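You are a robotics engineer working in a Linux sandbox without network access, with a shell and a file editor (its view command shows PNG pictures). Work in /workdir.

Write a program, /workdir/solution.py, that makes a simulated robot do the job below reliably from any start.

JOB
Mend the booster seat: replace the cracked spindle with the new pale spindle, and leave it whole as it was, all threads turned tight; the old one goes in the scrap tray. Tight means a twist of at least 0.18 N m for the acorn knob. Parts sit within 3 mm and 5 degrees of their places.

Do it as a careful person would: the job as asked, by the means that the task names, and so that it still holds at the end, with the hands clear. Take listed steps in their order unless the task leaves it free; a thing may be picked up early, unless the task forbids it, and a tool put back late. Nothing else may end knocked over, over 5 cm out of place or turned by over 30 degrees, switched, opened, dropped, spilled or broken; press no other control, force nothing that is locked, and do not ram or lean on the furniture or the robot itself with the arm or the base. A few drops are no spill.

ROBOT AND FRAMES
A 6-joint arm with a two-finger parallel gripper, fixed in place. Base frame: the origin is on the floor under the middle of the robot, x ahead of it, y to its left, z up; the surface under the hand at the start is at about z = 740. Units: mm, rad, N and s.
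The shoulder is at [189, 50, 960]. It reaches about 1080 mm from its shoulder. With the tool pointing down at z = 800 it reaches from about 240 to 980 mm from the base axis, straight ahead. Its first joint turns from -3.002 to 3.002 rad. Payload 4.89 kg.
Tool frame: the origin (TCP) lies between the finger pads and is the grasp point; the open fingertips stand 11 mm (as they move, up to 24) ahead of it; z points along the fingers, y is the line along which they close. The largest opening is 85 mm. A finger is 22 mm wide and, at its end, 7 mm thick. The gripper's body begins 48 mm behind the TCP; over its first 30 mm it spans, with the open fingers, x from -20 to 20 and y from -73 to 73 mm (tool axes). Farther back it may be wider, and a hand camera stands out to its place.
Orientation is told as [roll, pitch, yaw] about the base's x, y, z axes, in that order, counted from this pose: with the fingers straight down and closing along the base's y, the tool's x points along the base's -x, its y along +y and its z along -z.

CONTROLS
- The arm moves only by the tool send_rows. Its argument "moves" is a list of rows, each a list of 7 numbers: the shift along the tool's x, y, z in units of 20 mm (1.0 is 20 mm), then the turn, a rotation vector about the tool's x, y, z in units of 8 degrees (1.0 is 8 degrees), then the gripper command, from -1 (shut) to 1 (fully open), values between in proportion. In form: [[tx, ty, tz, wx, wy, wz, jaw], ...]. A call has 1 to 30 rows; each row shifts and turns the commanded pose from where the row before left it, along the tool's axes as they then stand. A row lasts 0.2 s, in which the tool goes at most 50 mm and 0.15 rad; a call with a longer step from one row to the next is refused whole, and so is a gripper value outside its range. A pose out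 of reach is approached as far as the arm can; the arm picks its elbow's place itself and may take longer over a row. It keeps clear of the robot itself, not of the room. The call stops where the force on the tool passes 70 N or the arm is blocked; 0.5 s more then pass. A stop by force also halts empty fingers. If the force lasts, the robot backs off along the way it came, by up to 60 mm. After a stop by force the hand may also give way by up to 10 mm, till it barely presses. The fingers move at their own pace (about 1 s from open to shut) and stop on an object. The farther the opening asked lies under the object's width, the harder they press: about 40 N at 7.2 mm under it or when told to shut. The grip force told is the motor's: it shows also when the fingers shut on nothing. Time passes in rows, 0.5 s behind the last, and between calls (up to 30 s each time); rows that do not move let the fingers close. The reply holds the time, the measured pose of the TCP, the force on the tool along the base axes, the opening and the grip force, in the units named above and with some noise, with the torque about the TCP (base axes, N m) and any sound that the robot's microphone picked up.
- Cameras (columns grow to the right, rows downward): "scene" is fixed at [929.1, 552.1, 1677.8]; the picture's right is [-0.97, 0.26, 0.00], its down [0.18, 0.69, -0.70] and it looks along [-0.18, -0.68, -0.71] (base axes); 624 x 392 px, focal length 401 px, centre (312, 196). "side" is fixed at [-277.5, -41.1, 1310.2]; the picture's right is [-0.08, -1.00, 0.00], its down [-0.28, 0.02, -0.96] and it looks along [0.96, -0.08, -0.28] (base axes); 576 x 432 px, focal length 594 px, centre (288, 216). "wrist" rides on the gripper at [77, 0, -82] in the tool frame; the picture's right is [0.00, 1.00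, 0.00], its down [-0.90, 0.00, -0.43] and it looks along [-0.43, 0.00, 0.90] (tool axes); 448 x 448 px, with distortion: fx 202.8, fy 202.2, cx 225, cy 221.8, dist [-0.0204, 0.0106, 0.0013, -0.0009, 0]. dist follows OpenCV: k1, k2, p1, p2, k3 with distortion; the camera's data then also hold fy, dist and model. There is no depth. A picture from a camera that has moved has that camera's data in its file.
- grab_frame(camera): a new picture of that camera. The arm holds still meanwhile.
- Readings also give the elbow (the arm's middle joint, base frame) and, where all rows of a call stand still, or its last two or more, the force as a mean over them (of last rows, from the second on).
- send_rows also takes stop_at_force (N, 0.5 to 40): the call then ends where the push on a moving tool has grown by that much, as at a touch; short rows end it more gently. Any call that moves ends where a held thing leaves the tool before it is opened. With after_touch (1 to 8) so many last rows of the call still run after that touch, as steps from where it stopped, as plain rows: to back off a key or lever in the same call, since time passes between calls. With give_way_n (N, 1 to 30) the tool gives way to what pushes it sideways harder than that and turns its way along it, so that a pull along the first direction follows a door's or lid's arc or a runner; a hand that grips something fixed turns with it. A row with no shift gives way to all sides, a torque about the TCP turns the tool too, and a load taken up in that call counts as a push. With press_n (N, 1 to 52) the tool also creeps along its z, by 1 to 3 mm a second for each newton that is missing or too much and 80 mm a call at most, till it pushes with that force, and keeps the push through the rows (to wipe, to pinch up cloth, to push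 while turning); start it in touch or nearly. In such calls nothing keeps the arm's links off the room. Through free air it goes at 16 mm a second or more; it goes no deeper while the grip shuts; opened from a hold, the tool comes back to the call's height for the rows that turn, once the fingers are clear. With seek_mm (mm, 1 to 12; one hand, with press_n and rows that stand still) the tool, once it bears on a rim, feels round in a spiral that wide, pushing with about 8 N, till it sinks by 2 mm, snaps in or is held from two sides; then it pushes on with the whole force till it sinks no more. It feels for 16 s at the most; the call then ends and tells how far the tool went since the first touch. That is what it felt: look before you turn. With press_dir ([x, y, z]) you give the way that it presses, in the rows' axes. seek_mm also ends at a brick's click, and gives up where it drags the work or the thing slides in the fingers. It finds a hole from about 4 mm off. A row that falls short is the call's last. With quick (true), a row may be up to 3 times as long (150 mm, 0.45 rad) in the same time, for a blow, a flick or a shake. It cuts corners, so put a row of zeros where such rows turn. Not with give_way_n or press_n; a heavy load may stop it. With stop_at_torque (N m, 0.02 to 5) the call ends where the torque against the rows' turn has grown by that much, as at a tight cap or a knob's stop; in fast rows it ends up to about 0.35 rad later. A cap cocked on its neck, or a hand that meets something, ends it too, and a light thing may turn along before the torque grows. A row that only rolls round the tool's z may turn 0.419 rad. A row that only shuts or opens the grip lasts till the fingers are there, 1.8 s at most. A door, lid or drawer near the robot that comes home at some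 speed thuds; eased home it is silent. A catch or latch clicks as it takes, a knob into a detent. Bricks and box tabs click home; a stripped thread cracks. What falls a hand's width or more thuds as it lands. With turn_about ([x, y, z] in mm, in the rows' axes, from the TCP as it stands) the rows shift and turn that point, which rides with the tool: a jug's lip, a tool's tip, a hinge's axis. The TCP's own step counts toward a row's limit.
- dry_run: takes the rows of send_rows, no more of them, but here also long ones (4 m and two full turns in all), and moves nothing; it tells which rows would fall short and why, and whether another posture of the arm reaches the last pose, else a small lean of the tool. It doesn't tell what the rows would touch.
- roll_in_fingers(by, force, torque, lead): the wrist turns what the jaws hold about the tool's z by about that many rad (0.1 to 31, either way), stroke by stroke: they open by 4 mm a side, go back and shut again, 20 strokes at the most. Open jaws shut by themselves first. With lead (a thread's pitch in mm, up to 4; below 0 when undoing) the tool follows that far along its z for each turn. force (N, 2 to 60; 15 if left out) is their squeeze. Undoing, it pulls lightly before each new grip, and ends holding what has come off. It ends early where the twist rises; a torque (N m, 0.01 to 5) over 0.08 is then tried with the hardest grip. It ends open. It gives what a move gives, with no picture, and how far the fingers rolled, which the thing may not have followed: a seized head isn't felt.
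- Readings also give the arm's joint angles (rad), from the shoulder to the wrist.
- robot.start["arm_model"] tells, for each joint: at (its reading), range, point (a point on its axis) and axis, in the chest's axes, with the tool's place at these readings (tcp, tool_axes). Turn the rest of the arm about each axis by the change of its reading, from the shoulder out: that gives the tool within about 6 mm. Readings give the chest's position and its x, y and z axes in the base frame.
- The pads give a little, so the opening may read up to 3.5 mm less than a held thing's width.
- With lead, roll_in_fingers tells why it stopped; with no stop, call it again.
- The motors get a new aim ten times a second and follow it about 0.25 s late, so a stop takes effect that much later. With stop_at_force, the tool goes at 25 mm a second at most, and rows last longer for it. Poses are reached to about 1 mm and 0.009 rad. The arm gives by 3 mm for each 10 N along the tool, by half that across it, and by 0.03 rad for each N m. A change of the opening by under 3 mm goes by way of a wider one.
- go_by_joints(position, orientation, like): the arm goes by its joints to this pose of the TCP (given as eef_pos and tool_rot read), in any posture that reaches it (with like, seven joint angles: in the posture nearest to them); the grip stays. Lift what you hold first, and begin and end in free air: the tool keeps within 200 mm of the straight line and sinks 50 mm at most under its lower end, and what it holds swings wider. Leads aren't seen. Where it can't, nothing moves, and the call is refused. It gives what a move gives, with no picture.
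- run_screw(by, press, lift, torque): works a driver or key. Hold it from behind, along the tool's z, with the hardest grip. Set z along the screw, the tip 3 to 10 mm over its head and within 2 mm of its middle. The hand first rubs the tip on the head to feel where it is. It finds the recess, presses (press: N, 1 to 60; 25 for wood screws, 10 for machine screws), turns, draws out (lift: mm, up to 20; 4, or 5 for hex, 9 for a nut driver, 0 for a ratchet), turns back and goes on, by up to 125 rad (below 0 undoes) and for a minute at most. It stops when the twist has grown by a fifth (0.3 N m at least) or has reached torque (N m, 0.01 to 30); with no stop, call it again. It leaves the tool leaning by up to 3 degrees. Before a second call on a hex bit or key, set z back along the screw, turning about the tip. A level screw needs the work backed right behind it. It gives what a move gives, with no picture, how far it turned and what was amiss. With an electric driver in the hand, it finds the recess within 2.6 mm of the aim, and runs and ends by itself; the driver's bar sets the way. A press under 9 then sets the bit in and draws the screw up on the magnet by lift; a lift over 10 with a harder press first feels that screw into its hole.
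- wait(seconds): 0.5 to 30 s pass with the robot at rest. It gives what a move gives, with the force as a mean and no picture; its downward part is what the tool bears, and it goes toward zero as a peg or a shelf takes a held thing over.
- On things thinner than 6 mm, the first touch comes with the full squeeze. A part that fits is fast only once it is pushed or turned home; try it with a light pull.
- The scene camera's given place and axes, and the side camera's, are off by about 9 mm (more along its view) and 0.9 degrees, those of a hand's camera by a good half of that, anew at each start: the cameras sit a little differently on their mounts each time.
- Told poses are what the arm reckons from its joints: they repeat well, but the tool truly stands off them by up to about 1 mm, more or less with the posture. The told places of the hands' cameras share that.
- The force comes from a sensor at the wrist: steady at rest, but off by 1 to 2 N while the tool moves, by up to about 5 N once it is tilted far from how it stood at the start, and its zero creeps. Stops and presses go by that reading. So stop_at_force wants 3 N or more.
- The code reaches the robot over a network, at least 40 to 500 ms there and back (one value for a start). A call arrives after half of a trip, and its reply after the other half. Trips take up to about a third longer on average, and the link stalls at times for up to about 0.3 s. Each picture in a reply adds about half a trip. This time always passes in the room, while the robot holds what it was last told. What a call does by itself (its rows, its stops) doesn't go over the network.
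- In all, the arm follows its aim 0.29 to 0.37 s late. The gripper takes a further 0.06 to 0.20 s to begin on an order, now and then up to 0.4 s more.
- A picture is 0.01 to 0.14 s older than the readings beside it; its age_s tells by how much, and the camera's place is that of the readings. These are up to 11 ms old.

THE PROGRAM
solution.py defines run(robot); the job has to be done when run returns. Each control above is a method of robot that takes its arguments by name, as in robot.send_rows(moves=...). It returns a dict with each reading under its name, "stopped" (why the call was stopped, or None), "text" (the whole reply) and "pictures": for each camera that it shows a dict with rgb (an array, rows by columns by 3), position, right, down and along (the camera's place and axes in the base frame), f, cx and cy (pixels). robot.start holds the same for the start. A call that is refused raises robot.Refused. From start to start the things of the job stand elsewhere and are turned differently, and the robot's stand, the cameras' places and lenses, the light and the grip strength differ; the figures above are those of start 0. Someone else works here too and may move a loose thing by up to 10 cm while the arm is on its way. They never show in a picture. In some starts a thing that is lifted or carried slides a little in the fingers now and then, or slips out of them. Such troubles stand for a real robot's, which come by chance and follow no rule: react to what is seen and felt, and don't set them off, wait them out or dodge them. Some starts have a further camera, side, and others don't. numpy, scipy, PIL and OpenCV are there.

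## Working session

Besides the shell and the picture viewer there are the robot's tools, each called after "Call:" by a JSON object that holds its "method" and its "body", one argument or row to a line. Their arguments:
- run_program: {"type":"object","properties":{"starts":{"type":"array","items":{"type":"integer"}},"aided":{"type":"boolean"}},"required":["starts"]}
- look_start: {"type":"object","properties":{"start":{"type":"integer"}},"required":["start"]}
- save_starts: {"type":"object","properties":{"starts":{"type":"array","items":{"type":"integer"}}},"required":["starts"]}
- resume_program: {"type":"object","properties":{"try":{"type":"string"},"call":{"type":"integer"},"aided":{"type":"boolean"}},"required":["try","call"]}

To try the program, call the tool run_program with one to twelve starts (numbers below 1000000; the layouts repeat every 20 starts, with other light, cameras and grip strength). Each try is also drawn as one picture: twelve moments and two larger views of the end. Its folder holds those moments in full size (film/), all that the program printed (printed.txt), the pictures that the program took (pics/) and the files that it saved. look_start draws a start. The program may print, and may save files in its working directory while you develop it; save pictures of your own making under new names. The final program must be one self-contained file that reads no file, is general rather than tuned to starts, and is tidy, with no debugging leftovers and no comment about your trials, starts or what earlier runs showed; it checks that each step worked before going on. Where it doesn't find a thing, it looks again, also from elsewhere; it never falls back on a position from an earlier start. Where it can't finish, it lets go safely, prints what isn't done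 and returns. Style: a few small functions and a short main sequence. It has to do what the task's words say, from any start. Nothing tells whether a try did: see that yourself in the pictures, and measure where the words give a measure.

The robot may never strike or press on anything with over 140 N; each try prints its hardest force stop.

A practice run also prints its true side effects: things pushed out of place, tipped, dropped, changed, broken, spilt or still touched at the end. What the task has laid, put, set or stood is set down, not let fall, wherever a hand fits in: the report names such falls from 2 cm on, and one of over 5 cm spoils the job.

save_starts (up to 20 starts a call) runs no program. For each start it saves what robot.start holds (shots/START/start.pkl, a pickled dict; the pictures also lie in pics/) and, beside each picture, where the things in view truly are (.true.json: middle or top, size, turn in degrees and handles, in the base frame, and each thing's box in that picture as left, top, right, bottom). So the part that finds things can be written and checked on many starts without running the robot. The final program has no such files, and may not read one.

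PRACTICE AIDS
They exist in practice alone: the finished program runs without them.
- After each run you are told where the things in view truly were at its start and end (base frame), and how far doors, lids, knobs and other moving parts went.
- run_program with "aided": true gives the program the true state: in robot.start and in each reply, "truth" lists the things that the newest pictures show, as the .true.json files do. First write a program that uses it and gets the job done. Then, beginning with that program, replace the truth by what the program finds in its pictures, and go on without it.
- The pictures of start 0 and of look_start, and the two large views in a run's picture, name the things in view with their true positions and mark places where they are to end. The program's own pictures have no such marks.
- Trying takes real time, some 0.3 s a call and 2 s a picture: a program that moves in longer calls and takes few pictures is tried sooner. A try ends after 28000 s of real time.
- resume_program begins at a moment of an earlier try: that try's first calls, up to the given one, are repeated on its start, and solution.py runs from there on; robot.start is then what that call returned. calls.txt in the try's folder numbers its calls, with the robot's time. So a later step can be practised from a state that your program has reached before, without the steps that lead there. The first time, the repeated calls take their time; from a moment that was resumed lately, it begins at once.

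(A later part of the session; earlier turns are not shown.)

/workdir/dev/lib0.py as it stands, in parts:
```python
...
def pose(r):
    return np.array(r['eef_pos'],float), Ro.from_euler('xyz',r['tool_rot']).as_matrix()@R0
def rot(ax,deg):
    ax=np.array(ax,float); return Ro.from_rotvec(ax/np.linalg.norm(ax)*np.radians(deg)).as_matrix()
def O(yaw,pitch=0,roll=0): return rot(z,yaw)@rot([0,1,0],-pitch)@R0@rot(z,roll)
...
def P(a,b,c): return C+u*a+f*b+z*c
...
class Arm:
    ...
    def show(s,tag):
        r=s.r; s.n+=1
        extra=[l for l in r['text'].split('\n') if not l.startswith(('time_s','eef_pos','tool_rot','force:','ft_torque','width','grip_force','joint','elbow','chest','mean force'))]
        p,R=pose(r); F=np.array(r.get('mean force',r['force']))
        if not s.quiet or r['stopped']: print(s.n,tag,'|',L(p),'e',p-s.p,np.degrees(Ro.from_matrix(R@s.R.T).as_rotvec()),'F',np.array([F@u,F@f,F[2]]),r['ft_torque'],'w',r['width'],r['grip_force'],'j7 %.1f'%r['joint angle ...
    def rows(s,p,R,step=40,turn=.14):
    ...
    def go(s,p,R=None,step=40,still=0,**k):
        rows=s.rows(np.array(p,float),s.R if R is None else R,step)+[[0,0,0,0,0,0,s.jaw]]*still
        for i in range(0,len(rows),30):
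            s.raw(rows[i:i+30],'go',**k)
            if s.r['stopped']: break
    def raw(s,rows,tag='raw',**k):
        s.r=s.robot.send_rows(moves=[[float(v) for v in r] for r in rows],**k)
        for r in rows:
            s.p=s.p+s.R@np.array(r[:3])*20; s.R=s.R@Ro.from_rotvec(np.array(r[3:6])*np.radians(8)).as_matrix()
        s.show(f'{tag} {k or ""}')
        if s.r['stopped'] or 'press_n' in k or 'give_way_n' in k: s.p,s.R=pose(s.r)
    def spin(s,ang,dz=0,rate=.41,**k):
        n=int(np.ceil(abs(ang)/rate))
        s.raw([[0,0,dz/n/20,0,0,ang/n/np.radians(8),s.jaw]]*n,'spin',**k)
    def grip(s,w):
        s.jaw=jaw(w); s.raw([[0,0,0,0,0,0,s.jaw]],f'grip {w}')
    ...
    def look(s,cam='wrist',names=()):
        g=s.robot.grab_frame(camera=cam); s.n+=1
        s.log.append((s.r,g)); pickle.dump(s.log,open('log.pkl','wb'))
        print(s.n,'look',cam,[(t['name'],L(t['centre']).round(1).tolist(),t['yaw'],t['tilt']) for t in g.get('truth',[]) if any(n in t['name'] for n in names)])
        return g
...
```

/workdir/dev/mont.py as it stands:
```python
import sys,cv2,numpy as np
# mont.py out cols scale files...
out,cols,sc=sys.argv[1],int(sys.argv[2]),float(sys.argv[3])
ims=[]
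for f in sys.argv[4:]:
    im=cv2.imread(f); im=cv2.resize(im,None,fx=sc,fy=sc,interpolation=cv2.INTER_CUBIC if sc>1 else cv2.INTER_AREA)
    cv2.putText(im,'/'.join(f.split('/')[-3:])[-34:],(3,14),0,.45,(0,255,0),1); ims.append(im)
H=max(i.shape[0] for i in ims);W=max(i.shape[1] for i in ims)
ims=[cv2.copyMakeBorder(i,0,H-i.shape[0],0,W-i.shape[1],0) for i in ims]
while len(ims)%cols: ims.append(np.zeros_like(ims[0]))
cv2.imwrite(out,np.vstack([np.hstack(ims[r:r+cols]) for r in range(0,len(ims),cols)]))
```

```bash
cd /workdir; head -22 runs/006_start0/printed.txt | cut -c1-200; python3 dev/mont.py v/m.png 4 1 $(ls runs/006_start0/pics/*wrist.png | tail -14 | sed -n '1p;4,14p')
```

```text
1 go  | [ 105.    -0.4 1049.6] e [ 0.2 -0.3 -0.4] [0. 0. 0.] F [-0.3  0.1 -0.6] [-0.02, 0.01, -0.02] w 28.1 14.9 j7 -2.7  
2 spin  | [ 104.3    0.2 1049.4] e [ 0.3  0.6 -0.6] [-0.   0.4  0.2] F [-0.3 -0.3 -0.5] [0.02, 0.06, 0.0] w 28.1 15.0 j7 0.0  
3 go  | [ 104.3   -0.1 1029.6] e [ 0.5  0.4 -0.4] [0.2 0.2 0.3] F [-0.1 -0.2 -0.5] [0.04, 0.03, 0.0] w 28.1 14.5 j7 0.1  
4 look wrist []
5 go  | [ 104.2    0.2 1050.1] e [0.4 0.7 0.1] [0.2 0.2 0.3] F [-0.3 -0.3 -0.8] [0.0, 0.06, -0.02] w 28.1 14.7 j7 0.1  
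6 go  | [ 259.4  139.9 1050.1] e [0.4 0.4 0.1] [0.2 0.2 0.3] F [-0.7  0.1 -0.5] [-0.07, 0.07, -0.01] w 28.1 14.6 j7 -0.2  
7 go  | [259.4 140.1 790.8] e [0.3 0.5 0.8] [0.2 0.2 0.3] F [-0.4  0.1  0. ] [-0.03, 0.07, 0.01] w 28.1 14.7 j7 -0.2  
8 go {'stop_at_force': 3} | [259.4 139.9 775.5] e [ 0.4  0.4 10.5] [0.2 0.2 0.3] F [-0.5 -0.1  0.3] [-0.02, 0.06, -0.02] w 28.1 14.4 j7 -0.2 stopped in row 1: the force on the tool changed by as much 
9 look wrist [('acorn knob', [-105.5, -0.0, 986.0], -135.0, 0), ('acorn knob', [259.4, 140.0, 758.0], 15.0, 0)]
10 grip 45  | [259.5 139.9 775.8] e [ 0.  -0.1  0.3] [0. 0. 0.] F [-0.4  0.1 -0.1] [-0.01, 0.03, -0.01] w 44.9 0.1 j7 -0.2  
11 look wrist [('acorn knob', [-105.5, -0.0, 986.0], -135.0, 0), ('acorn knob', [259.4, 140.0, 757.0], 15.0, 0)]
12 go  | [260.3 140.6 830.7] e [-0.7  0.3  0.7] [-0.1 -0.1  0. ] F [-0.6 -0.  -0.6] [-0.04, 0.07, 0.01] w 44.9 0.1 j7 -0.2  
13 look wrist [('acorn knob', [-105.5, -0.0, 986.0], -135.0, 0), ('acorn knob', [259.4, 140.0, 757.0], 15.0, 0)]
14 go  | [260.  170.6 831.3] e [-0.4  0.4  1.3] [-0.2 -0.  -0.5] F [-0.6 -0.6 -0.9] [0.0, 0.1, -0.1] w 44.9 0.0 j7 -0.3  
15 look wrist []
16 go  | [ 260.4  142.3 1061.1] e [-1.9  1.4  1.1] [-0.1 -0.1 -0.4] F [-0.7  0.1 -0.9] [-0.07, 0.07, -0.01] w 44.9 0.1 j7 -0.2  
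17 go  | [ 105.7   31.  1010.9] e [-1.2  0.2  0.9] [-0.2 -0.1 -0.2] F [-0.4  0.1 -1.2] [-0.04, -0.02, -0.08] w 44.9 0.1 j7 0.1  
18 look wrist []
19 go  | [ 105.5    0.7 1061.1] e [-0.9  0.1  1.1] [-0.4 -0.1 -0. ] F [-0.5 -0.2 -0.9] [-0.01, 0.08, -0.01] w 44.9 0.1 j7 0.1  
20 go  | [-104.4    0.4 1060.8] e [-0.7 -0.1  0.8] [-0.4 -0.  -0. ] F [-0.1 -0.  -0.3] [-0.03, 0.01, -0.03] w 44.9 0.1 j7 0.4  
21 grip 38  | [-104.4    0.3 1060.7] e [-0.6 -0.2  0.7] [-0.4 -0.1 -0. ] F [-0.2 -0.  -0.1] [-0.03, 0.03, -0.02] w 38.4 0.1 j7 0.4  
22 spin  | [-104.     0.1 1061. ] e [-0.7 -0.6  1. ] [-0.4  0.1 -0.2] F [-0.3 -0.  -0.4] [-0.02, 0.05, 0.0] w 38.4 0.1 j7 2.7  
```

View /workdir/v/m.png

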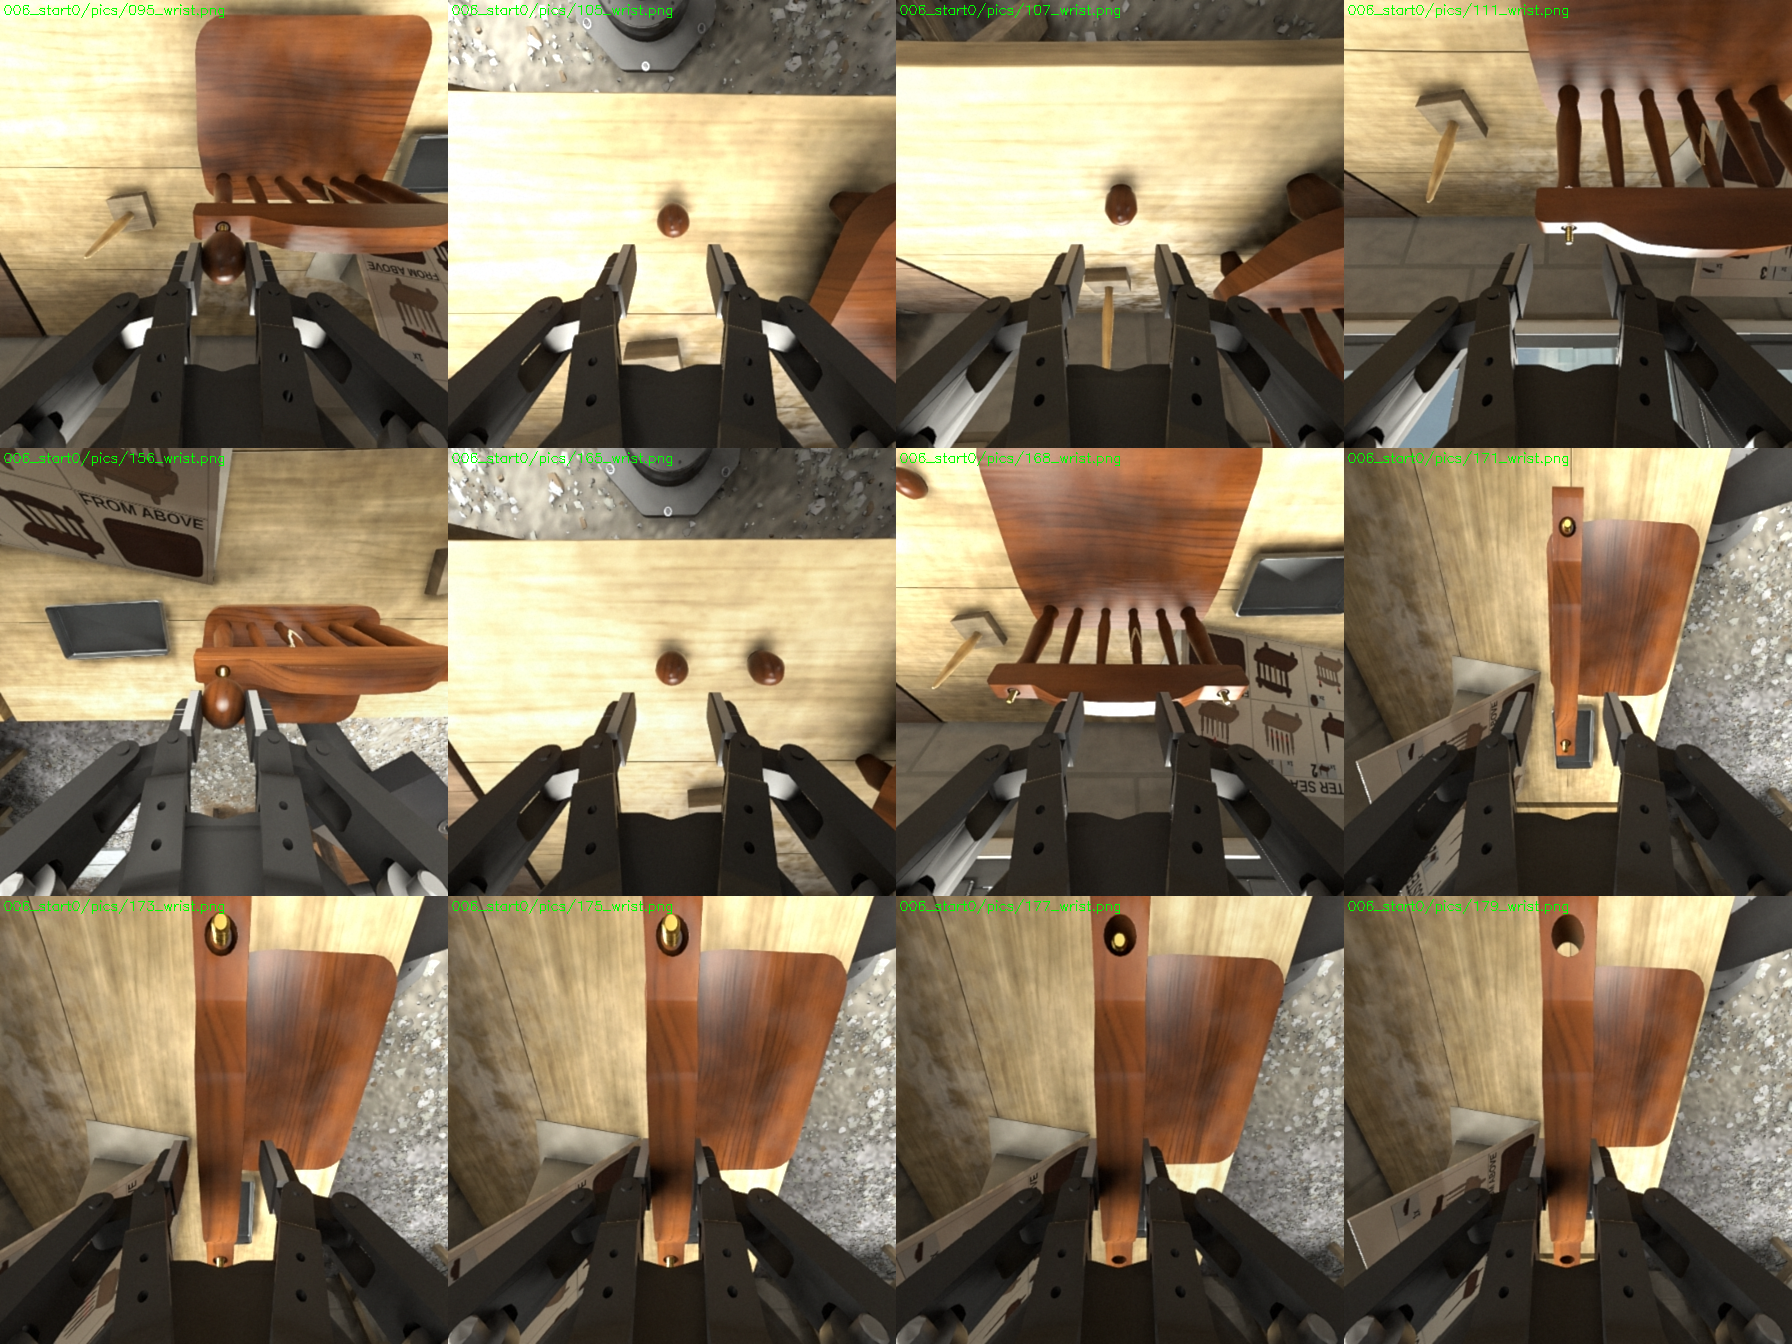

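```bash
cd /workdir; sed -i "s/r\['stopped'\] or '',extra or '')/(r['stopped'] or '')[:70],[e for e in extra if not e.startswith('stopped')] or '')/" dev/lib0.py; cat > solution.py <<'E'
import sys; sys.path.insert(0,'/workdir/dev')
from lib0 import *
def run(robot):
    a=Arm(robot,-1)
    a.go(P(330,40,1050),O(45)); a.go(P(330,40,800)); a.go(P(330,40,775),stop_at_force=4); a.grip(45)
    a.go(P(330,40,860)); a.look(names=['rail'])
    a.go(P(330,40,950)); a.go(P(330,170,900),O(-45,30)); a.look()
    a.go(P(330,200,850),O(-45,55)); a.look()
    a.go(P(300,150,1050),O(-45,30)); a.grip(85)
    a.go(P(0,110,980),O(-45,50)); a.look()
    a.go(P(-21,70,930),O(-45,70)); a.look()
    a.go(P(84,70,950),O(-45,70)); a.look()
    a.grip(34); a.go(P(-21,70,930),O(-45,55)); a.go(P(-21,50,905)); a.go(P(-21,0,870),step=20); a.look()
    a.grip(0); a.look(names=['crack'])
    a.go(P(-21,0,900),stop_at_force=25); a.look(names=['crack','seat'])
    a.go(P(-21,60,910)); a.look(names=['crack'])
    a.go(P(-21,80,1050)); a.go(P(-100,100,1050),O(-45,0)); a.look(names=['crack'])
    a.spin(-np.pi/2-0.0); a.look(names=['crack']); a.look('side')
E
```

```text
(no output)
```

Call:
{"method": "resume_program", "body": {
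  "try": "006_start0",
  "call": 145,
  "aided": true
}}

```text
start 0: the program ran to its end; ended at 309 s after 36 calls; force stops 0; side effects: bs cracked is still touched; picture: runs/007_start0/film.png
truly, at the start (base frame, mm): dark spindle middle [729.0, -145.0, 875.0], turned -135.0 degrees; pale spindle middle [541.0, -445.0, 825.0], turned -127.0 degrees; dark spindle middle [670.0, -204.0, 875.0], turned -135.0 degrees; dark spindle middle [640.0, -234.0, 875.0], turned -135.0 degrees; comb rail middle [684.0, -190.0, 964.0], turned -135.0 degrees; acorn knob middle [759.0, -115.0, 986.0], turned -135.0 degrees; acorn knob middle [610.0, -264.0, 986.0], turned -135.0 degrees; cracked spindle middle [699.0, -175.0, 875.0], turned -135.0 degrees; scrap top [891.0, 42.0, 744.0], turned -133.0 degrees
truly, at the end (base frame, mm): dark spindle middle [743.0, -149.0, 877.0], turned -132.0 degrees; pale spindle middle [541.0, -445.0, 825.0], turned -127.0 degrees; dark spindle middle [682.0, -213.0, 875.0], turned -146.0 degrees; dark spindle middle [655.0, -245.0, 875.0], turned -131.0 degrees; comb rail middle [423.0, -394.0, 765.0], turned -135.0 degrees; acorn knob middle [344.0, -331.0, 757.0], turned -3.0 degrees; acorn knob middle [402.0, -274.0, 757.0], turned 15.0 degrees; cracked spindle middle [759.0, -103.0, 1073.0], turned -40.0 degrees; scrap top [891.0, 42.0, 744.0], turned -133.0 degrees; booster seat middle [635.0, -146.0, 860.0], turned -130.0 degrees; scrap tray middle [891.0, 42.0, 752.0], turned -133.0 degrees; leaflet middle [1040.0, -105.0, 873.0], turned -146.0 degrees
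y 15.0 mm and 0.105 rad)"]
11 look wrist []
12 go  | [ 301.    65.5 1060.6] e [ 59.  -60.4  10.6] [13.1 13.6 -0.2] F [-0.5  0.4 -1. ] [-0.07, 0.03, -0.05] w 45.1 0.0 j7 -0.3  
13 grip 85  | [ 301.1   65.3 1060.8] e [ 59.1 -60.6  10.8] [13.2 13.5 -0.2] F [-0.5  0.4 -0.6] [-0.07, 0.07, -0.05] w 85.2 0.1 j7 -0.3  
14 go  | [  0.3  50.9 981.6] e [ 41.6 -42.    1.6] [13.2 13.4  0.1] F [ 0.1  0.1 -0.3] [0.08, 0.0, -0.04] w 85.2 0.0 j7 0.3  
15 look wrist []
16 go  | [-20.4  29.1 921.9] e [ 28.5 -29.3  -8.1] [13.3 13.4  0.2] F [-0.9 -0.2 -0.5] [0.0, 0.09, -0.19] w 85.2 0.1 j7 0.3  
17 look wrist []
18 go  | [ 85.2  22.6 940.2] e [ 32.7 -34.4  -9.8] [13.5 13.3  0.2] F [-0.7 -0.4 -1.1] [-0.01, 0.05, -0.16] w 85.2 0.0 j7 0.1  
19 look wrist []
20 grip 34  | [ 84.9  22.8 940.3] e [ 32.7 -34.   -9.7] [13.4 13.3  0. ] F [ 0.5  0.8 -0.9] [-0.02, 0.03, -0.18] w 34.0 0.4 j7 0.1  
21 go  | [-20.7  29.5 921.7] e [ 28.4 -28.8  -8.3] [13.2 13.2  0.2] F [-0.4 -0.2 -0.8] [0.0, 0.05, -0.08] w 33.6 0.0 j7 0.3  
22 go  | [-20.3  18.3 891.6] e [ 21.9 -22.9 -13.4] [13.2 13.2  0.1] F [-0.4  0.4 -0.7] [-0.03, 0.02, -0.07] w 33.6 0.1 j7 0.3  
23 go  | [-21.1 -16.3 846.1] e [ 11.7 -11.4 -23.9] [12.9 12.9 -0.1] F [-1.3  6.4  8. ] [-0.2, 0.09, -0.27] w 33.6 0.1 j7 0.3  
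24 look wrist []
25 grip 0  | [-22.7 -17.3 843.9] e [ 13.5 -11.  -26.1] [13.3 12.6 -0.2] F [-4.5  3.3  4.2] [-0.12, -0.18, -0.3] w 18.0 37.1 j7 0.3  
26 look wrist [('cracked spindle', [-21.4, -10.6, 876.0], -127.0, 4)]
27 go {'stop_at_force': 25} | [-20.2 -27.2 870.4] e [ 18.7 -19.8 -29.6] [13.4 13.2  0.1] F [-0.1  1.7 -2. ] [-0.04, -0.02, -0.14] w 18.0 36.7 j7 0.3  
28 look wrist [('cracked spindle', [-19.2, -21.2, 903.0], -127.0, 4), ('booster seat', [4.1, 65.8, 860.0], -130.0, 0)]
29 go  | [-20.   26.1 899.3] e [ 23.3 -24.7 -10.7] [13.4 13.2  0.1] F [-0.4 -1.  -0.7] [0.1, 0.13, -0.09] w 18.0 37.0 j7 0.3  
30 look wrist [('cracked spindle', [-18.5, 31.8, 932.0], -127.0, 4)]
31 go  | [ -20.2   -0.1 1038.4] e [ 56.1 -57.2 -11.6] [13.4 13.3 -0. ] F [-0.2  0.1 -1.1] [-0.02, 0.02, -0.08] w 18.0 36.5 j7 0.3  
32 go  | [ -98.9   19.2 1045.8] e [ 56.4 -57.9  -4.2] [13.1 13.3 -0.1] F [-0.4  0.2  0.4] [-0.09, -0.01, 0.04] w 18.0 37.4 j7 0.4  
33 look wrist [('cracked spindle', [-98.4, -4.2, 1069.0], -133.0, 58)]
34 spin  | [ -99.3   18.6 1044.9] e [ 57.1 -58.   -5.1] [13.3 13.5  0. ] F [ 0.3 -0.1  0.2] [0.01, -0.04, -0.01] w 18.0 37.0 j7 -1.2  
35 look wrist [('cracked spindle', [-114.0, 8.5, 1073.0], -40.0, 44)]
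36 look side []
```

```bash
cd /workdir; head -11 runs/007_start0/printed.txt | cut -c1-700; python3 dev/mont.py v/m.png 4 1 $(ls runs/007_start0/pics/*wrist.png | tail -12)
```

```text
1 go  | [ 330.1   40.7 1049.5] e [-0.6  0.5 -0.5] [ 0.  -0.  -0.1] F [-0.8  0.1 -2. ] [-0.06, 0.07, -0.01] w 22.1 39.8 j7 -1.9  
2 go  | [329.2  40.8 800.1] e [0.  1.2 0.1] [-0.  -0.2 -0.2] F [-0.4 -0.2 -1.4] [0.0, 0.07, 0.0] w 22.1 39.6 j7 -1.9  
3 go {'stop_at_force': 4} | [328.9  40.7 785.4] e [ 0.2  1.3 10.4] [ 0.  -0.  -0.2] F [-0.1 -0.   0.7] [0.32, -0.21, 0.03] w 22.1 39.4 j7 -1.9 stopped in row 1: the force on the tool changed by as much as was aske 
4 grip 45  | [328.9  40.8 785.4] e [0.  0.1 0. ] [0. 0. 0.] F [-0.2 -0.1 -0. ] [0.03, 0.06, 0.01] w 45.1 0.1 j7 -1.9  
5 go  | [330.7  39.8 859.7] e [-0.4 -0.6 -0.3] [0. 0. 0.] F [-0.5 -0.2 -0.7] [-0.02, 0.09, -0.01] w 45.1 0.1 j7 -1.9  
6 look wrist [('comb rail', [329.4, 40.3, 765.0], -135.0, 0)]
7 go  | [330.7  39.8 949.8] e [-0.4 -0.6 -0.2] [0. 0. 0.] F [-0.4 -0.5 -0.3] [0.04, 0.1, -0.02] w 45.1 0.0 j7 -1.9  
8 go  | [330.9 169.8 899.9] e [-0.4 -0.8 -0.1] [-0.2 -0.1 -0.1] F [-0.8 -0.4 -0.7] [0.0, 0.1, -0.1] w 45.1 0.1 j7 -0.5  
9 look wrist []
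10 go  | [330.6 176.8 887. ] e [ 16.  -16.9  37. ] [13.3 13.2  0.1] F [-0.5  0.2 -0.3] [0.01, 0.05, -0.09] w 45.1 0.1 j7 -0.5  ["out of reach, approached as far as the arm can: row 2 (row 2: the arm would meet the robot's body; short by 15.0 mm and 0.105 rad)"]
11 look wrist []
```

View /workdir/v/m.png

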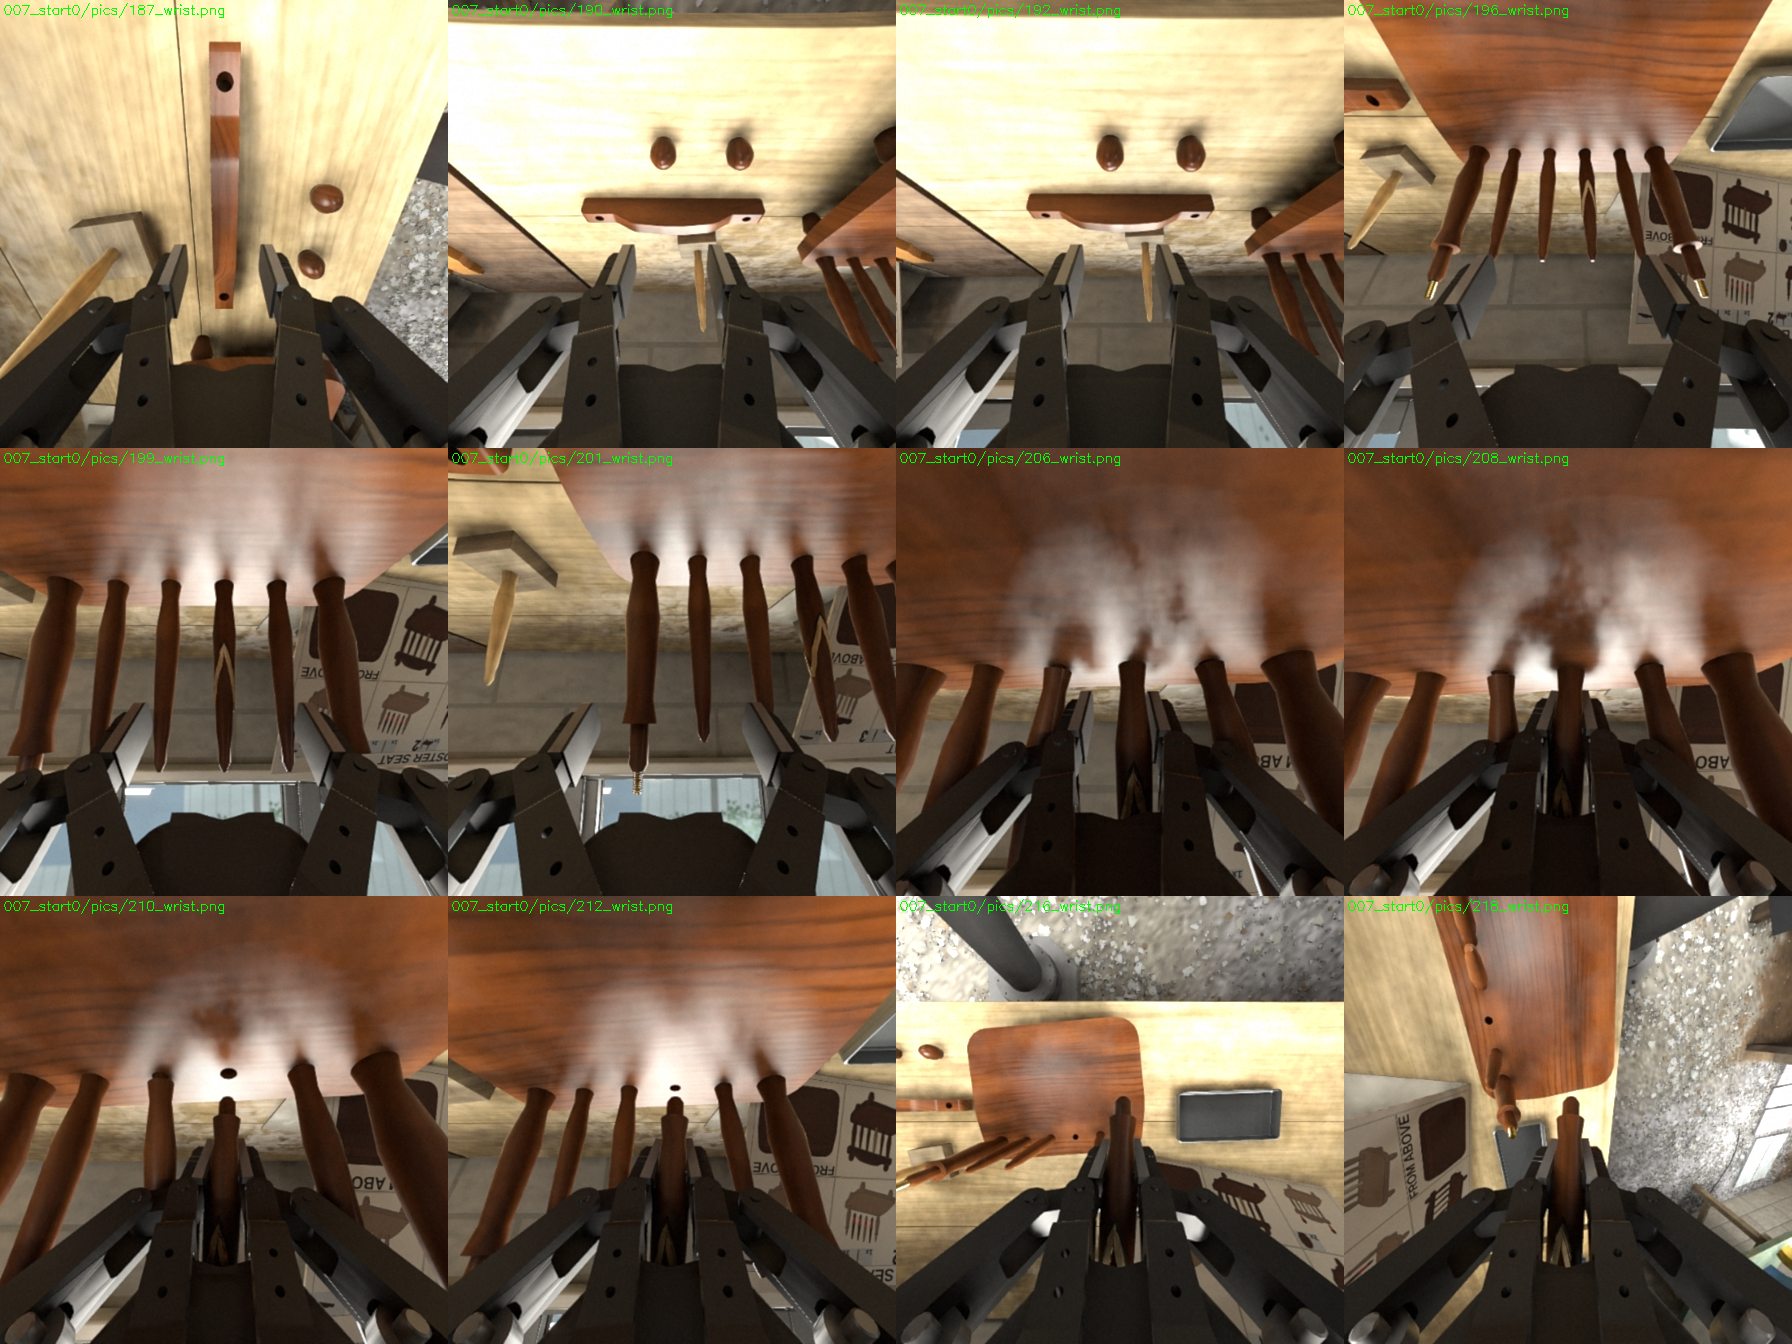

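```bash
cd /workdir; python3 - <<'E'
s=open('dev/lib0.py').read()
s=s.replace("if s.r['stopped'] or 'press_n' in k or 'give_way_n' in k: s.p,s.R=pose(s.r)","if s.r['stopped'] or 'press_n' in k or 'give_way_n' in k or np.linalg.norm(s.p-pose(s.r)[0])>2.5: s.p,s.R=pose(s.r)\n        if 'out of reach' in s.r['text']: raise SystemExit")
open('dev/lib0.py','w').write(s)
E
cat > solution.py <<'E'
import sys; sys.path.insert(0,'/workdir/dev')
from lib0 import *
def run(robot):
    a=Arm(robot,-1); a.quiet=True
    a.go(P(330,40,1050),O(45)); a.go(P(330,40,800)); a.go(P(330,40,775),stop_at_force=4); a.grip(45)
    a.go(P(330,40,1050)); a.grip(85)
    a.go(P(0,110,1000),O(-45,50)); a.look()
    a.go(P(-21,70,930),O(-45,70)); a.look()
    a.go(P(84,70,950),O(-45,70)); a.look()
    a.quiet=False
    a.grip(28); a.go(P(-21,70,950),O(-45,55)); a.go(P(-21,8,911),step=20); a.look()
    a.grip(0); a.look(names=['spindle'])
    a.go(P(-21,8,940),stop_at_force=25); a.look(names=['crack','seat'])
    a.go(P(-21,60,950)); a.go(P(-21,100,1050)); a.go(P(-200,80,1050),O(-45,0)); a.spin(np.pi/2); a.look(names=['crack'])
    # camera on the far side, fingers leaning away from the robot
    R=rot(f,35)@a.R
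    print(R[:,2]@u,R[:,0]@u,a.R[:,0]@u)
    a.go(P(-283,18,850),R); a.look(names=['crack'])
    a.go(P(-283,18,790)); a.look(names=['crack']); a.go(P(-283,18,745),stop_at_force=3); a.look(names=['crack']); a.grip(30); a.look(names=['crack'])
    a.go(P(-260,18,850)); a.look(names=['crack']); a.go(P(-200,80,1050),O(-135)); a.go(P(282,-79,1050),O(-45)); a.look(names=['pale'])
    a.go(P(282,-79,930),O(-45)); a.look(names=['pale']); a.go(P(282,-79,885),step=20); a.look(names=['pale']); a.grip(0);  a.look(names=['pale'])
    a.go(P(282,-79,915),stop_at_force=10); a.look(names=['pale']); a.go(P(282,-79,1000)); a.go(P(200,80,1000)); a.go(P(-21,80,1000));  a.go(P(-21,0,960)); a.look(names=['spindle','seat'])
E
```

```text
(no output)
```

Call:
{"method": "resume_program", "body": {
  "try": "006_start0",
  "call": 145,
  "aided": true
}}

```text
start 0: the program ran to its end; ended at 302 s after 26 calls; force stops 0; side effects: bs cracked is still touched; picture: runs/008_start0/film.png
truly, at the start (base frame, mm): dark spindle middle [729.0, -145.0, 875.0], turned -135.0 degrees; pale spindle middle [541.0, -445.0, 825.0], turned -127.0 degrees; dark spindle middle [670.0, -204.0, 875.0], turned -135.0 degrees; dark spindle middle [640.0, -234.0, 875.0], turned -135.0 degrees; comb rail middle [684.0, -190.0, 964.0], turned -135.0 degrees; acorn knob middle [759.0, -115.0, 986.0], turned -135.0 degrees; acorn knob middle [610.0, -264.0, 986.0], turned -135.0 degrees; cracked spindle middle [699.0, -175.0, 875.0], turned -135.0 degrees; scrap top [891.0, 42.0, 744.0], turned -133.0 degrees
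truly, at the end (base frame, mm): dark spindle middle [729.0, -145.0, 875.0], turned -135.0 degrees; pale spindle middle [541.0, -445.0, 825.0], turned -127.0 degrees; dark spindle middle [669.0, -204.0, 875.0], turned -135.0 degrees; dark spindle middle [640.0, -234.0, 875.0], turned -135.0 degrees; comb rail middle [423.0, -394.0, 765.0], turned -135.0 degrees; cracked spindle middle [869.0, 27.0, 822.0], turned 135.0 degrees; scrap top [891.0, 42.0, 744.0], turned -133.0 degrees; scrap tray middle [891.0, 42.0, 752.0], turned -133.0 degrees; leaflet middle [1040.0, -105.0, 873.0], turned -146.0 degrees; booster seat middle [628.0, -134.0, 860.0], turned -135.0 degrees
3 go {'stop_at_force': 4} | [328.9  40.7 785.4] e [ 0.2  1.3 10.4] [ 0.  -0.  -0.2] F [-0.1 -0.   0.7] [0.32, -0.21, 0.03] w 22.1 39.4 j7 -1.9 stopped in row 1: the force on the tool changed by as much as was aske 
8 look wrist []
10 look wrist []
12 look wrist []
13 grip 28  | [ 84.6  70.8 950.6] e [-1.   0.1  0.6] [ 0.  -0.2  0.3] F [-1.1 -0.6 -1.1] [-0.03, 0.04, -0.27] w 27.6 0.0 j7 0.1  
14 go  | [-20.3  70.4 950.1] e [-0.8 -0.2  0.1] [ 0.  -0.2  0. ] F [-0.4 -0.6 -0.9] [0.05, 0.02, -0.1] w 27.6 0.1 j7 0.3  
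15 go  | [-20.9   8.6 911.7] e [-0.5  0.3  0.7] [ 0.1 -0.3  0.2] F [-0.5  0.2 -0.8] [-0.04, 0.02, -0.14] w 27.6 0.1 j7 0.3  
16 look wrist []
17 grip 0  | [-20.8   8.8 911.5] e [-0.7  0.4  0.5] [ 0.1 -0.3  0.2] F [-0.5 -0.  -1. ] [-0.03, 0.0, -0.13] w 14.4 40.0 j7 0.3  
18 look wrist [('dark spindle', [-63.1, -0.0, 875.0], -135.0, 0), ('pale spindle', [282.0, -79.2, 825.0], -127.0, 0), ('dark spindle', [21.1, 0.7, 875.0], -135.0, 0), ('dark spindle', [62.8, -0.0, 875.0], -135.0, 0), ('cracked spindle', [-20.6, -0.0, 876.0], -135.0, 0), ('spindle stand', [282.0, -79.2, 752.0], -127.0, 0)]
19 go {'stop_at_force': 25} | [-20.6   8.6 940.4] e [-0.7  0.1  0.4] [ 0.2 -0.2  0.2] F [-0.8 -0.6 -1.6] [-0.05, 0.03, -0.2] w 14.4 40.1 j7 0.3  
20 look wrist [('cracked spindle', [-20.6, -0.0, 904.0], -135.0, 0), ('booster seat', [0.6, 79.2, 860.0], -135.0, 0)]
21 go  | [-20.1  61.4 950.9] e [-1.6  0.3  0.9] [ 0.1 -0.3  0.2] F [-0.7 -0.7 -0.8] [0.06, 0.09, -0.15] w 14.4 40.1 j7 0.3  
22 go  | [ -19.3  100.5 1050.7] e [-1.5 -0.9  0.7] [ 0.2 -0.2  0.1] F [-0.7 -0.6 -1.2] [-0.02, 0.05, -0.18] w 14.4 40.0 j7 0.3  
23 go  | [-198.9   81.7 1051.1] e [-2.   0.4  1.1] [ 0.3  0.1 -0.2] F [-0.1 -0.2  0. ] [0.04, 0.02, -0.02] w 14.4 40.1 j7 0.6  
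24 spin  | [-199.1   80.9 1050.9] e [-1.3  0.   0.9] [ 0.  -0.2  0.4] F [ 0.1 -0.1 -0.2] [0.03, 0.0, -0.01] w 14.4 39.6 j7 2.2  
25 look wrist [('cracked spindle', [-224.3, 80.6, 1023.0], 135.0, 55)]
0.573576436351045 -0.8191520442889906 -0.9999999999999984
26 go  | [-277.9   22.6  859.2] e [-6.9 -0.3  9.2] [ 1.3 -1.5  0.2] F [-0.8 -1.1 -0.5] [-0.03, 0.23, -0.1] w 14.4 39.6 j7 2.4  ['out of reach, approached as far as the arm can: row 6 (row 6: joint 3 at its end (1 is at the shoulder); short by 10.0 mm and 0.035 rad)']
```

```bash
cd /workdir; cat > solution.py <<'E'
import sys; sys.path.insert(0,'/workdir/dev')
from lib0 import *
def run(robot):
    a=Arm(robot,-1); a.quiet=True
    a.go(P(330,40,1050),O(45)); a.go(P(330,40,800)); a.go(P(330,40,775),stop_at_force=4); a.grip(45)
    a.go(P(330,40,1050)); a.go(P(0,110,1000),O(-45,50))
    a.grip(28); a.go(P(-21,70,950),O(-45,55)); a.go(P(-21,8,911),step=20)
    a.grip(0)
    a.go(P(-21,8,940),stop_at_force=25)
    a.go(P(-21,60,950)); a.go(P(-21,100,1050)); a.go(P(-200,80,1050),O(-45,0)); a.spin(np.pi/2)
    a.quiet=False
    a.go(P(-275,18,850),O(-135,0)@rot([0,1,0],35)); print(a.R[:,2]@u); a.look(names=['crack'])
    a.go(P(-275,18,790)); a.look(names=['crack']); a.go(P(-275,18,745),stop_at_force=3); a.look(names=['crack']); a.grip(30); a.look(names=['crack'])
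    a.quiet=True
    a.go(P(-260,18,850)); a.look(names=['crack']); a.go(P(-200,80,1050),O(-135)); a.go(P(282,-79,1050),O(-45)); a.look()
    a.go(P(282,-79,930),O(-45)); a.look(); a.go(P(282,-79,885),step=20); a.look(); a.quiet=False; a.grip(0);  a.look(names=['pale'])
    a.go(P(282,-79,915),stop_at_force=10); a.look(names=['pale']); a.go(P(282,-79,1000)); a.go(P(200,80,1000)); a.go(P(-21,80,1000)); a.go(P(-21,80,960));  a.go(P(-21,0,960)); a.look(names=['pale','seat'])
    a.go(P(-21,0,928),stop_at_force=5); a.look(names=['pale','seat'])
    a.raw([[0,0,0,0,0,0,-1]]*5,press_n=12); a.look(names=['pale','seat'])
    a.grip(24); a.look(names=['spindle']); a.go(P(-21,0,1010)); a.look(names=['spindle'])
E
```

```text
(no output)
```

Call:
{"method": "resume_program", "body": {
  "try": "006_start0",
  "call": 145,
  "aided": true
}}

```text
start 0: the program ran to its end; ended at 332 s after 50 calls; force stops 0; side effects: none; picture: runs/009_start0/film.png
truly, at the start (base frame, mm): dark spindle middle [729.0, -145.0, 875.0], turned -135.0 degrees; pale spindle middle [541.0, -445.0, 825.0], turned -127.0 degrees; dark spindle middle [670.0, -204.0, 875.0], turned -135.0 degrees; dark spindle middle [640.0, -234.0, 875.0], turned -135.0 degrees; comb rail middle [684.0, -190.0, 964.0], turned -135.0 degrees; acorn knob middle [759.0, -115.0, 986.0], turned -135.0 degrees; acorn knob middle [610.0, -264.0, 986.0], turned -135.0 degrees; cracked spindle middle [699.0, -175.0, 875.0], turned -135.0 degrees; scrap top [891.0, 42.0, 744.0], turned -133.0 degrees
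truly, at the end (base frame, mm): dark spindle middle [733.0, -160.0, 875.0], turned -142.0 degrees; pale spindle middle [699.0, -174.0, 889.0], turned -126.0 degrees; dark spindle middle [669.0, -225.0, 877.0], turned -124.0 degrees; dark spindle middle [638.0, -243.0, 875.0], turned -139.0 degrees; comb rail middle [423.0, -394.0, 765.0], turned -135.0 degrees; acorn knob middle [344.0, -331.0, 757.0], turned -3.0 degrees; acorn knob middle [402.0, -274.0, 757.0], turned 15.0 degrees; cracked spindle middle [886.0, 45.0, 752.0], turned 134.0 degrees; scrap top [891.0, 42.0, 744.0], turned -133.0 degrees; booster seat middle [634.0, -142.0, 860.0], turned -139.0 degrees; scrap tray middle [891.0, 42.0, 752.0], turned -133.0 degrees; leaflet middle [1040.0, -105.0, 873.0], turned -146.0 degrees; spindle stand middle [541.0, -445.0, 752.0], turned -127.0 degrees
wrist [('pale spindle', [282.0, -79.2, 825.0], -127.0, 0)]
35 go {'stop_at_force': 10} | [281.7 -78.5 914.5] e [-0.2  0.6 -0.5] [-0.2  0.2 -0. ] F [-0.2  0.2 -0.5] [-0.01, 0.0, -0.03] w 12.0 39.8 j7 -0.2  
36 look wrist [('pale spindle', [282.0, -79.2, 855.0], -127.0, 0)]
37 go  | [ 281.4  -78.6 1000.1] e [0.1 0.8 0.1] [-0.1  0.2 -0. ] F [-0.2  0.4 -0.7] [-0.03, 0.0, -0.02] w 12.0 40.1 j7 -0.2  
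38 go  | [200.   80.9 999.6] e [-0.6  0.7 -0.4] [-0.2  0.2 -0. ] F [-0.3 -0.  -0.5] [0.02, 0.03, 0.0] w 12.0 39.8 j7 -0.1  
39 go  | [-21.1  80.7 999. ] e [-0.4  0.6 -1. ] [-0.1  0.2 -0. ] F [-0.2 -0.2 -0.2] [0.01, 0.04, 0.0] w 12.0 39.5 j7 0.4  
40 go  | [-20.9  81.3 959.4] e [-1.   0.9 -0.6] [-0.1  0.2 -0. ] F [-0.6 -0.  -0.1] [-0.01, 0.06, 0.0] w 12.0 39.6 j7 0.4  
41 go  | [-21.2   0.3 959.1] e [-0.   0.4 -0.9] [-0.1  0.2 -0. ] F [-0.4  0.3  0.1] [-0.07, 0.01, 0.01] w 12.0 39.2 j7 0.3  
42 look wrist [('pale spindle', [-21.4, 0.7, 900.0], -126.0, 0), ('booster seat', [2.0, 69.3, 860.0], -139.0, 0)]
43 go {'stop_at_force': 5} | [-21.4  -0.  948.9] e [ 0.3  0.3 20.9] [-0.2  0.2 -0. ] F [-0.6 -0.2  0.3] [-0.05, 0.06, -0.01] w 12.0 39.0 j7 0.3 stopped in row 1: the force on the tool changed by as much as was aske 
44 look wrist [('pale spindle', [-21.4, 0.7, 890.0], -126.0, 0), ('booster seat', [2.0, 69.3, 860.0], -139.0, 0)]
45 raw {'press_n': 12} | [-21.    0.1 948.8] e [-0.3 -0.2 -0.1] [ 0.  -0.3  0.1] F [-0.5 -0.1 11. ] [0.01, -0.02, -0.01] w 12.0 39.9 j7 0.3  
46 look wrist [('pale spindle', [-20.6, -0.0, 889.0], -126.0, 0), ('booster seat', [2.0, 69.3, 860.0], -139.0, 0)]
47 grip 24  | [-21.    0.1 948.9] e [0.  0.  0.1] [-0.1 -0.1  0. ] F [-0.5 -0.1  0. ] [-0.02, 0.08, 0.0] w 24.8 0.1 j7 0.3  
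48 look wrist [('dark spindle', [-55.3, -13.4, 875.0], -142.0, 0), ('pale spindle', [-21.4, 0.7, 889.0], -126.0, 0), ('dark spindle', [35.9, -14.1, 877.0], -124.0, 8), ('dark spindle', [70.6, -4.9, 875.0], -139.0, 0), ('cracked spindle', [-308.4, 23.3, 752.0], 134.0, 93), ('spindle stand', [282.0, -79.2, 752.0], -127.0, 0)]
49 go  | [ -21.     0.2 1004.2] e [-0.1  0.2 -5.8] [-0.   0.4 -0. ] F [ 0.1 -0.1 -0.4] [0.06, 0.02, -0.02] w 24.8 0.0 j7 0.3  
50 look wrist [('dark spindle', [-55.3, -13.4, 875.0], -142.0, 0), ('pale spindle', [-21.4, 0.7, 889.0], -126.0, 0), ('dark spindle', [35.9, -14.1, 877.0], -124.0, 8), ('dark spindle', [70.6, -4.9, 875.0], -139.0, 0), ('cracked spindle', [-308.4, 23.3, 752.0], 134.0, 93), ('spindle stand', [282.0, -79.2, 752.0], -127.0, 0)]
```

```bash
cd /workdir; python3 dev/mont.py v/m.png 5 0.85 $(ls runs/009_start0/pics/*wrist.png | tail -15)
```

```text
(no output)
```

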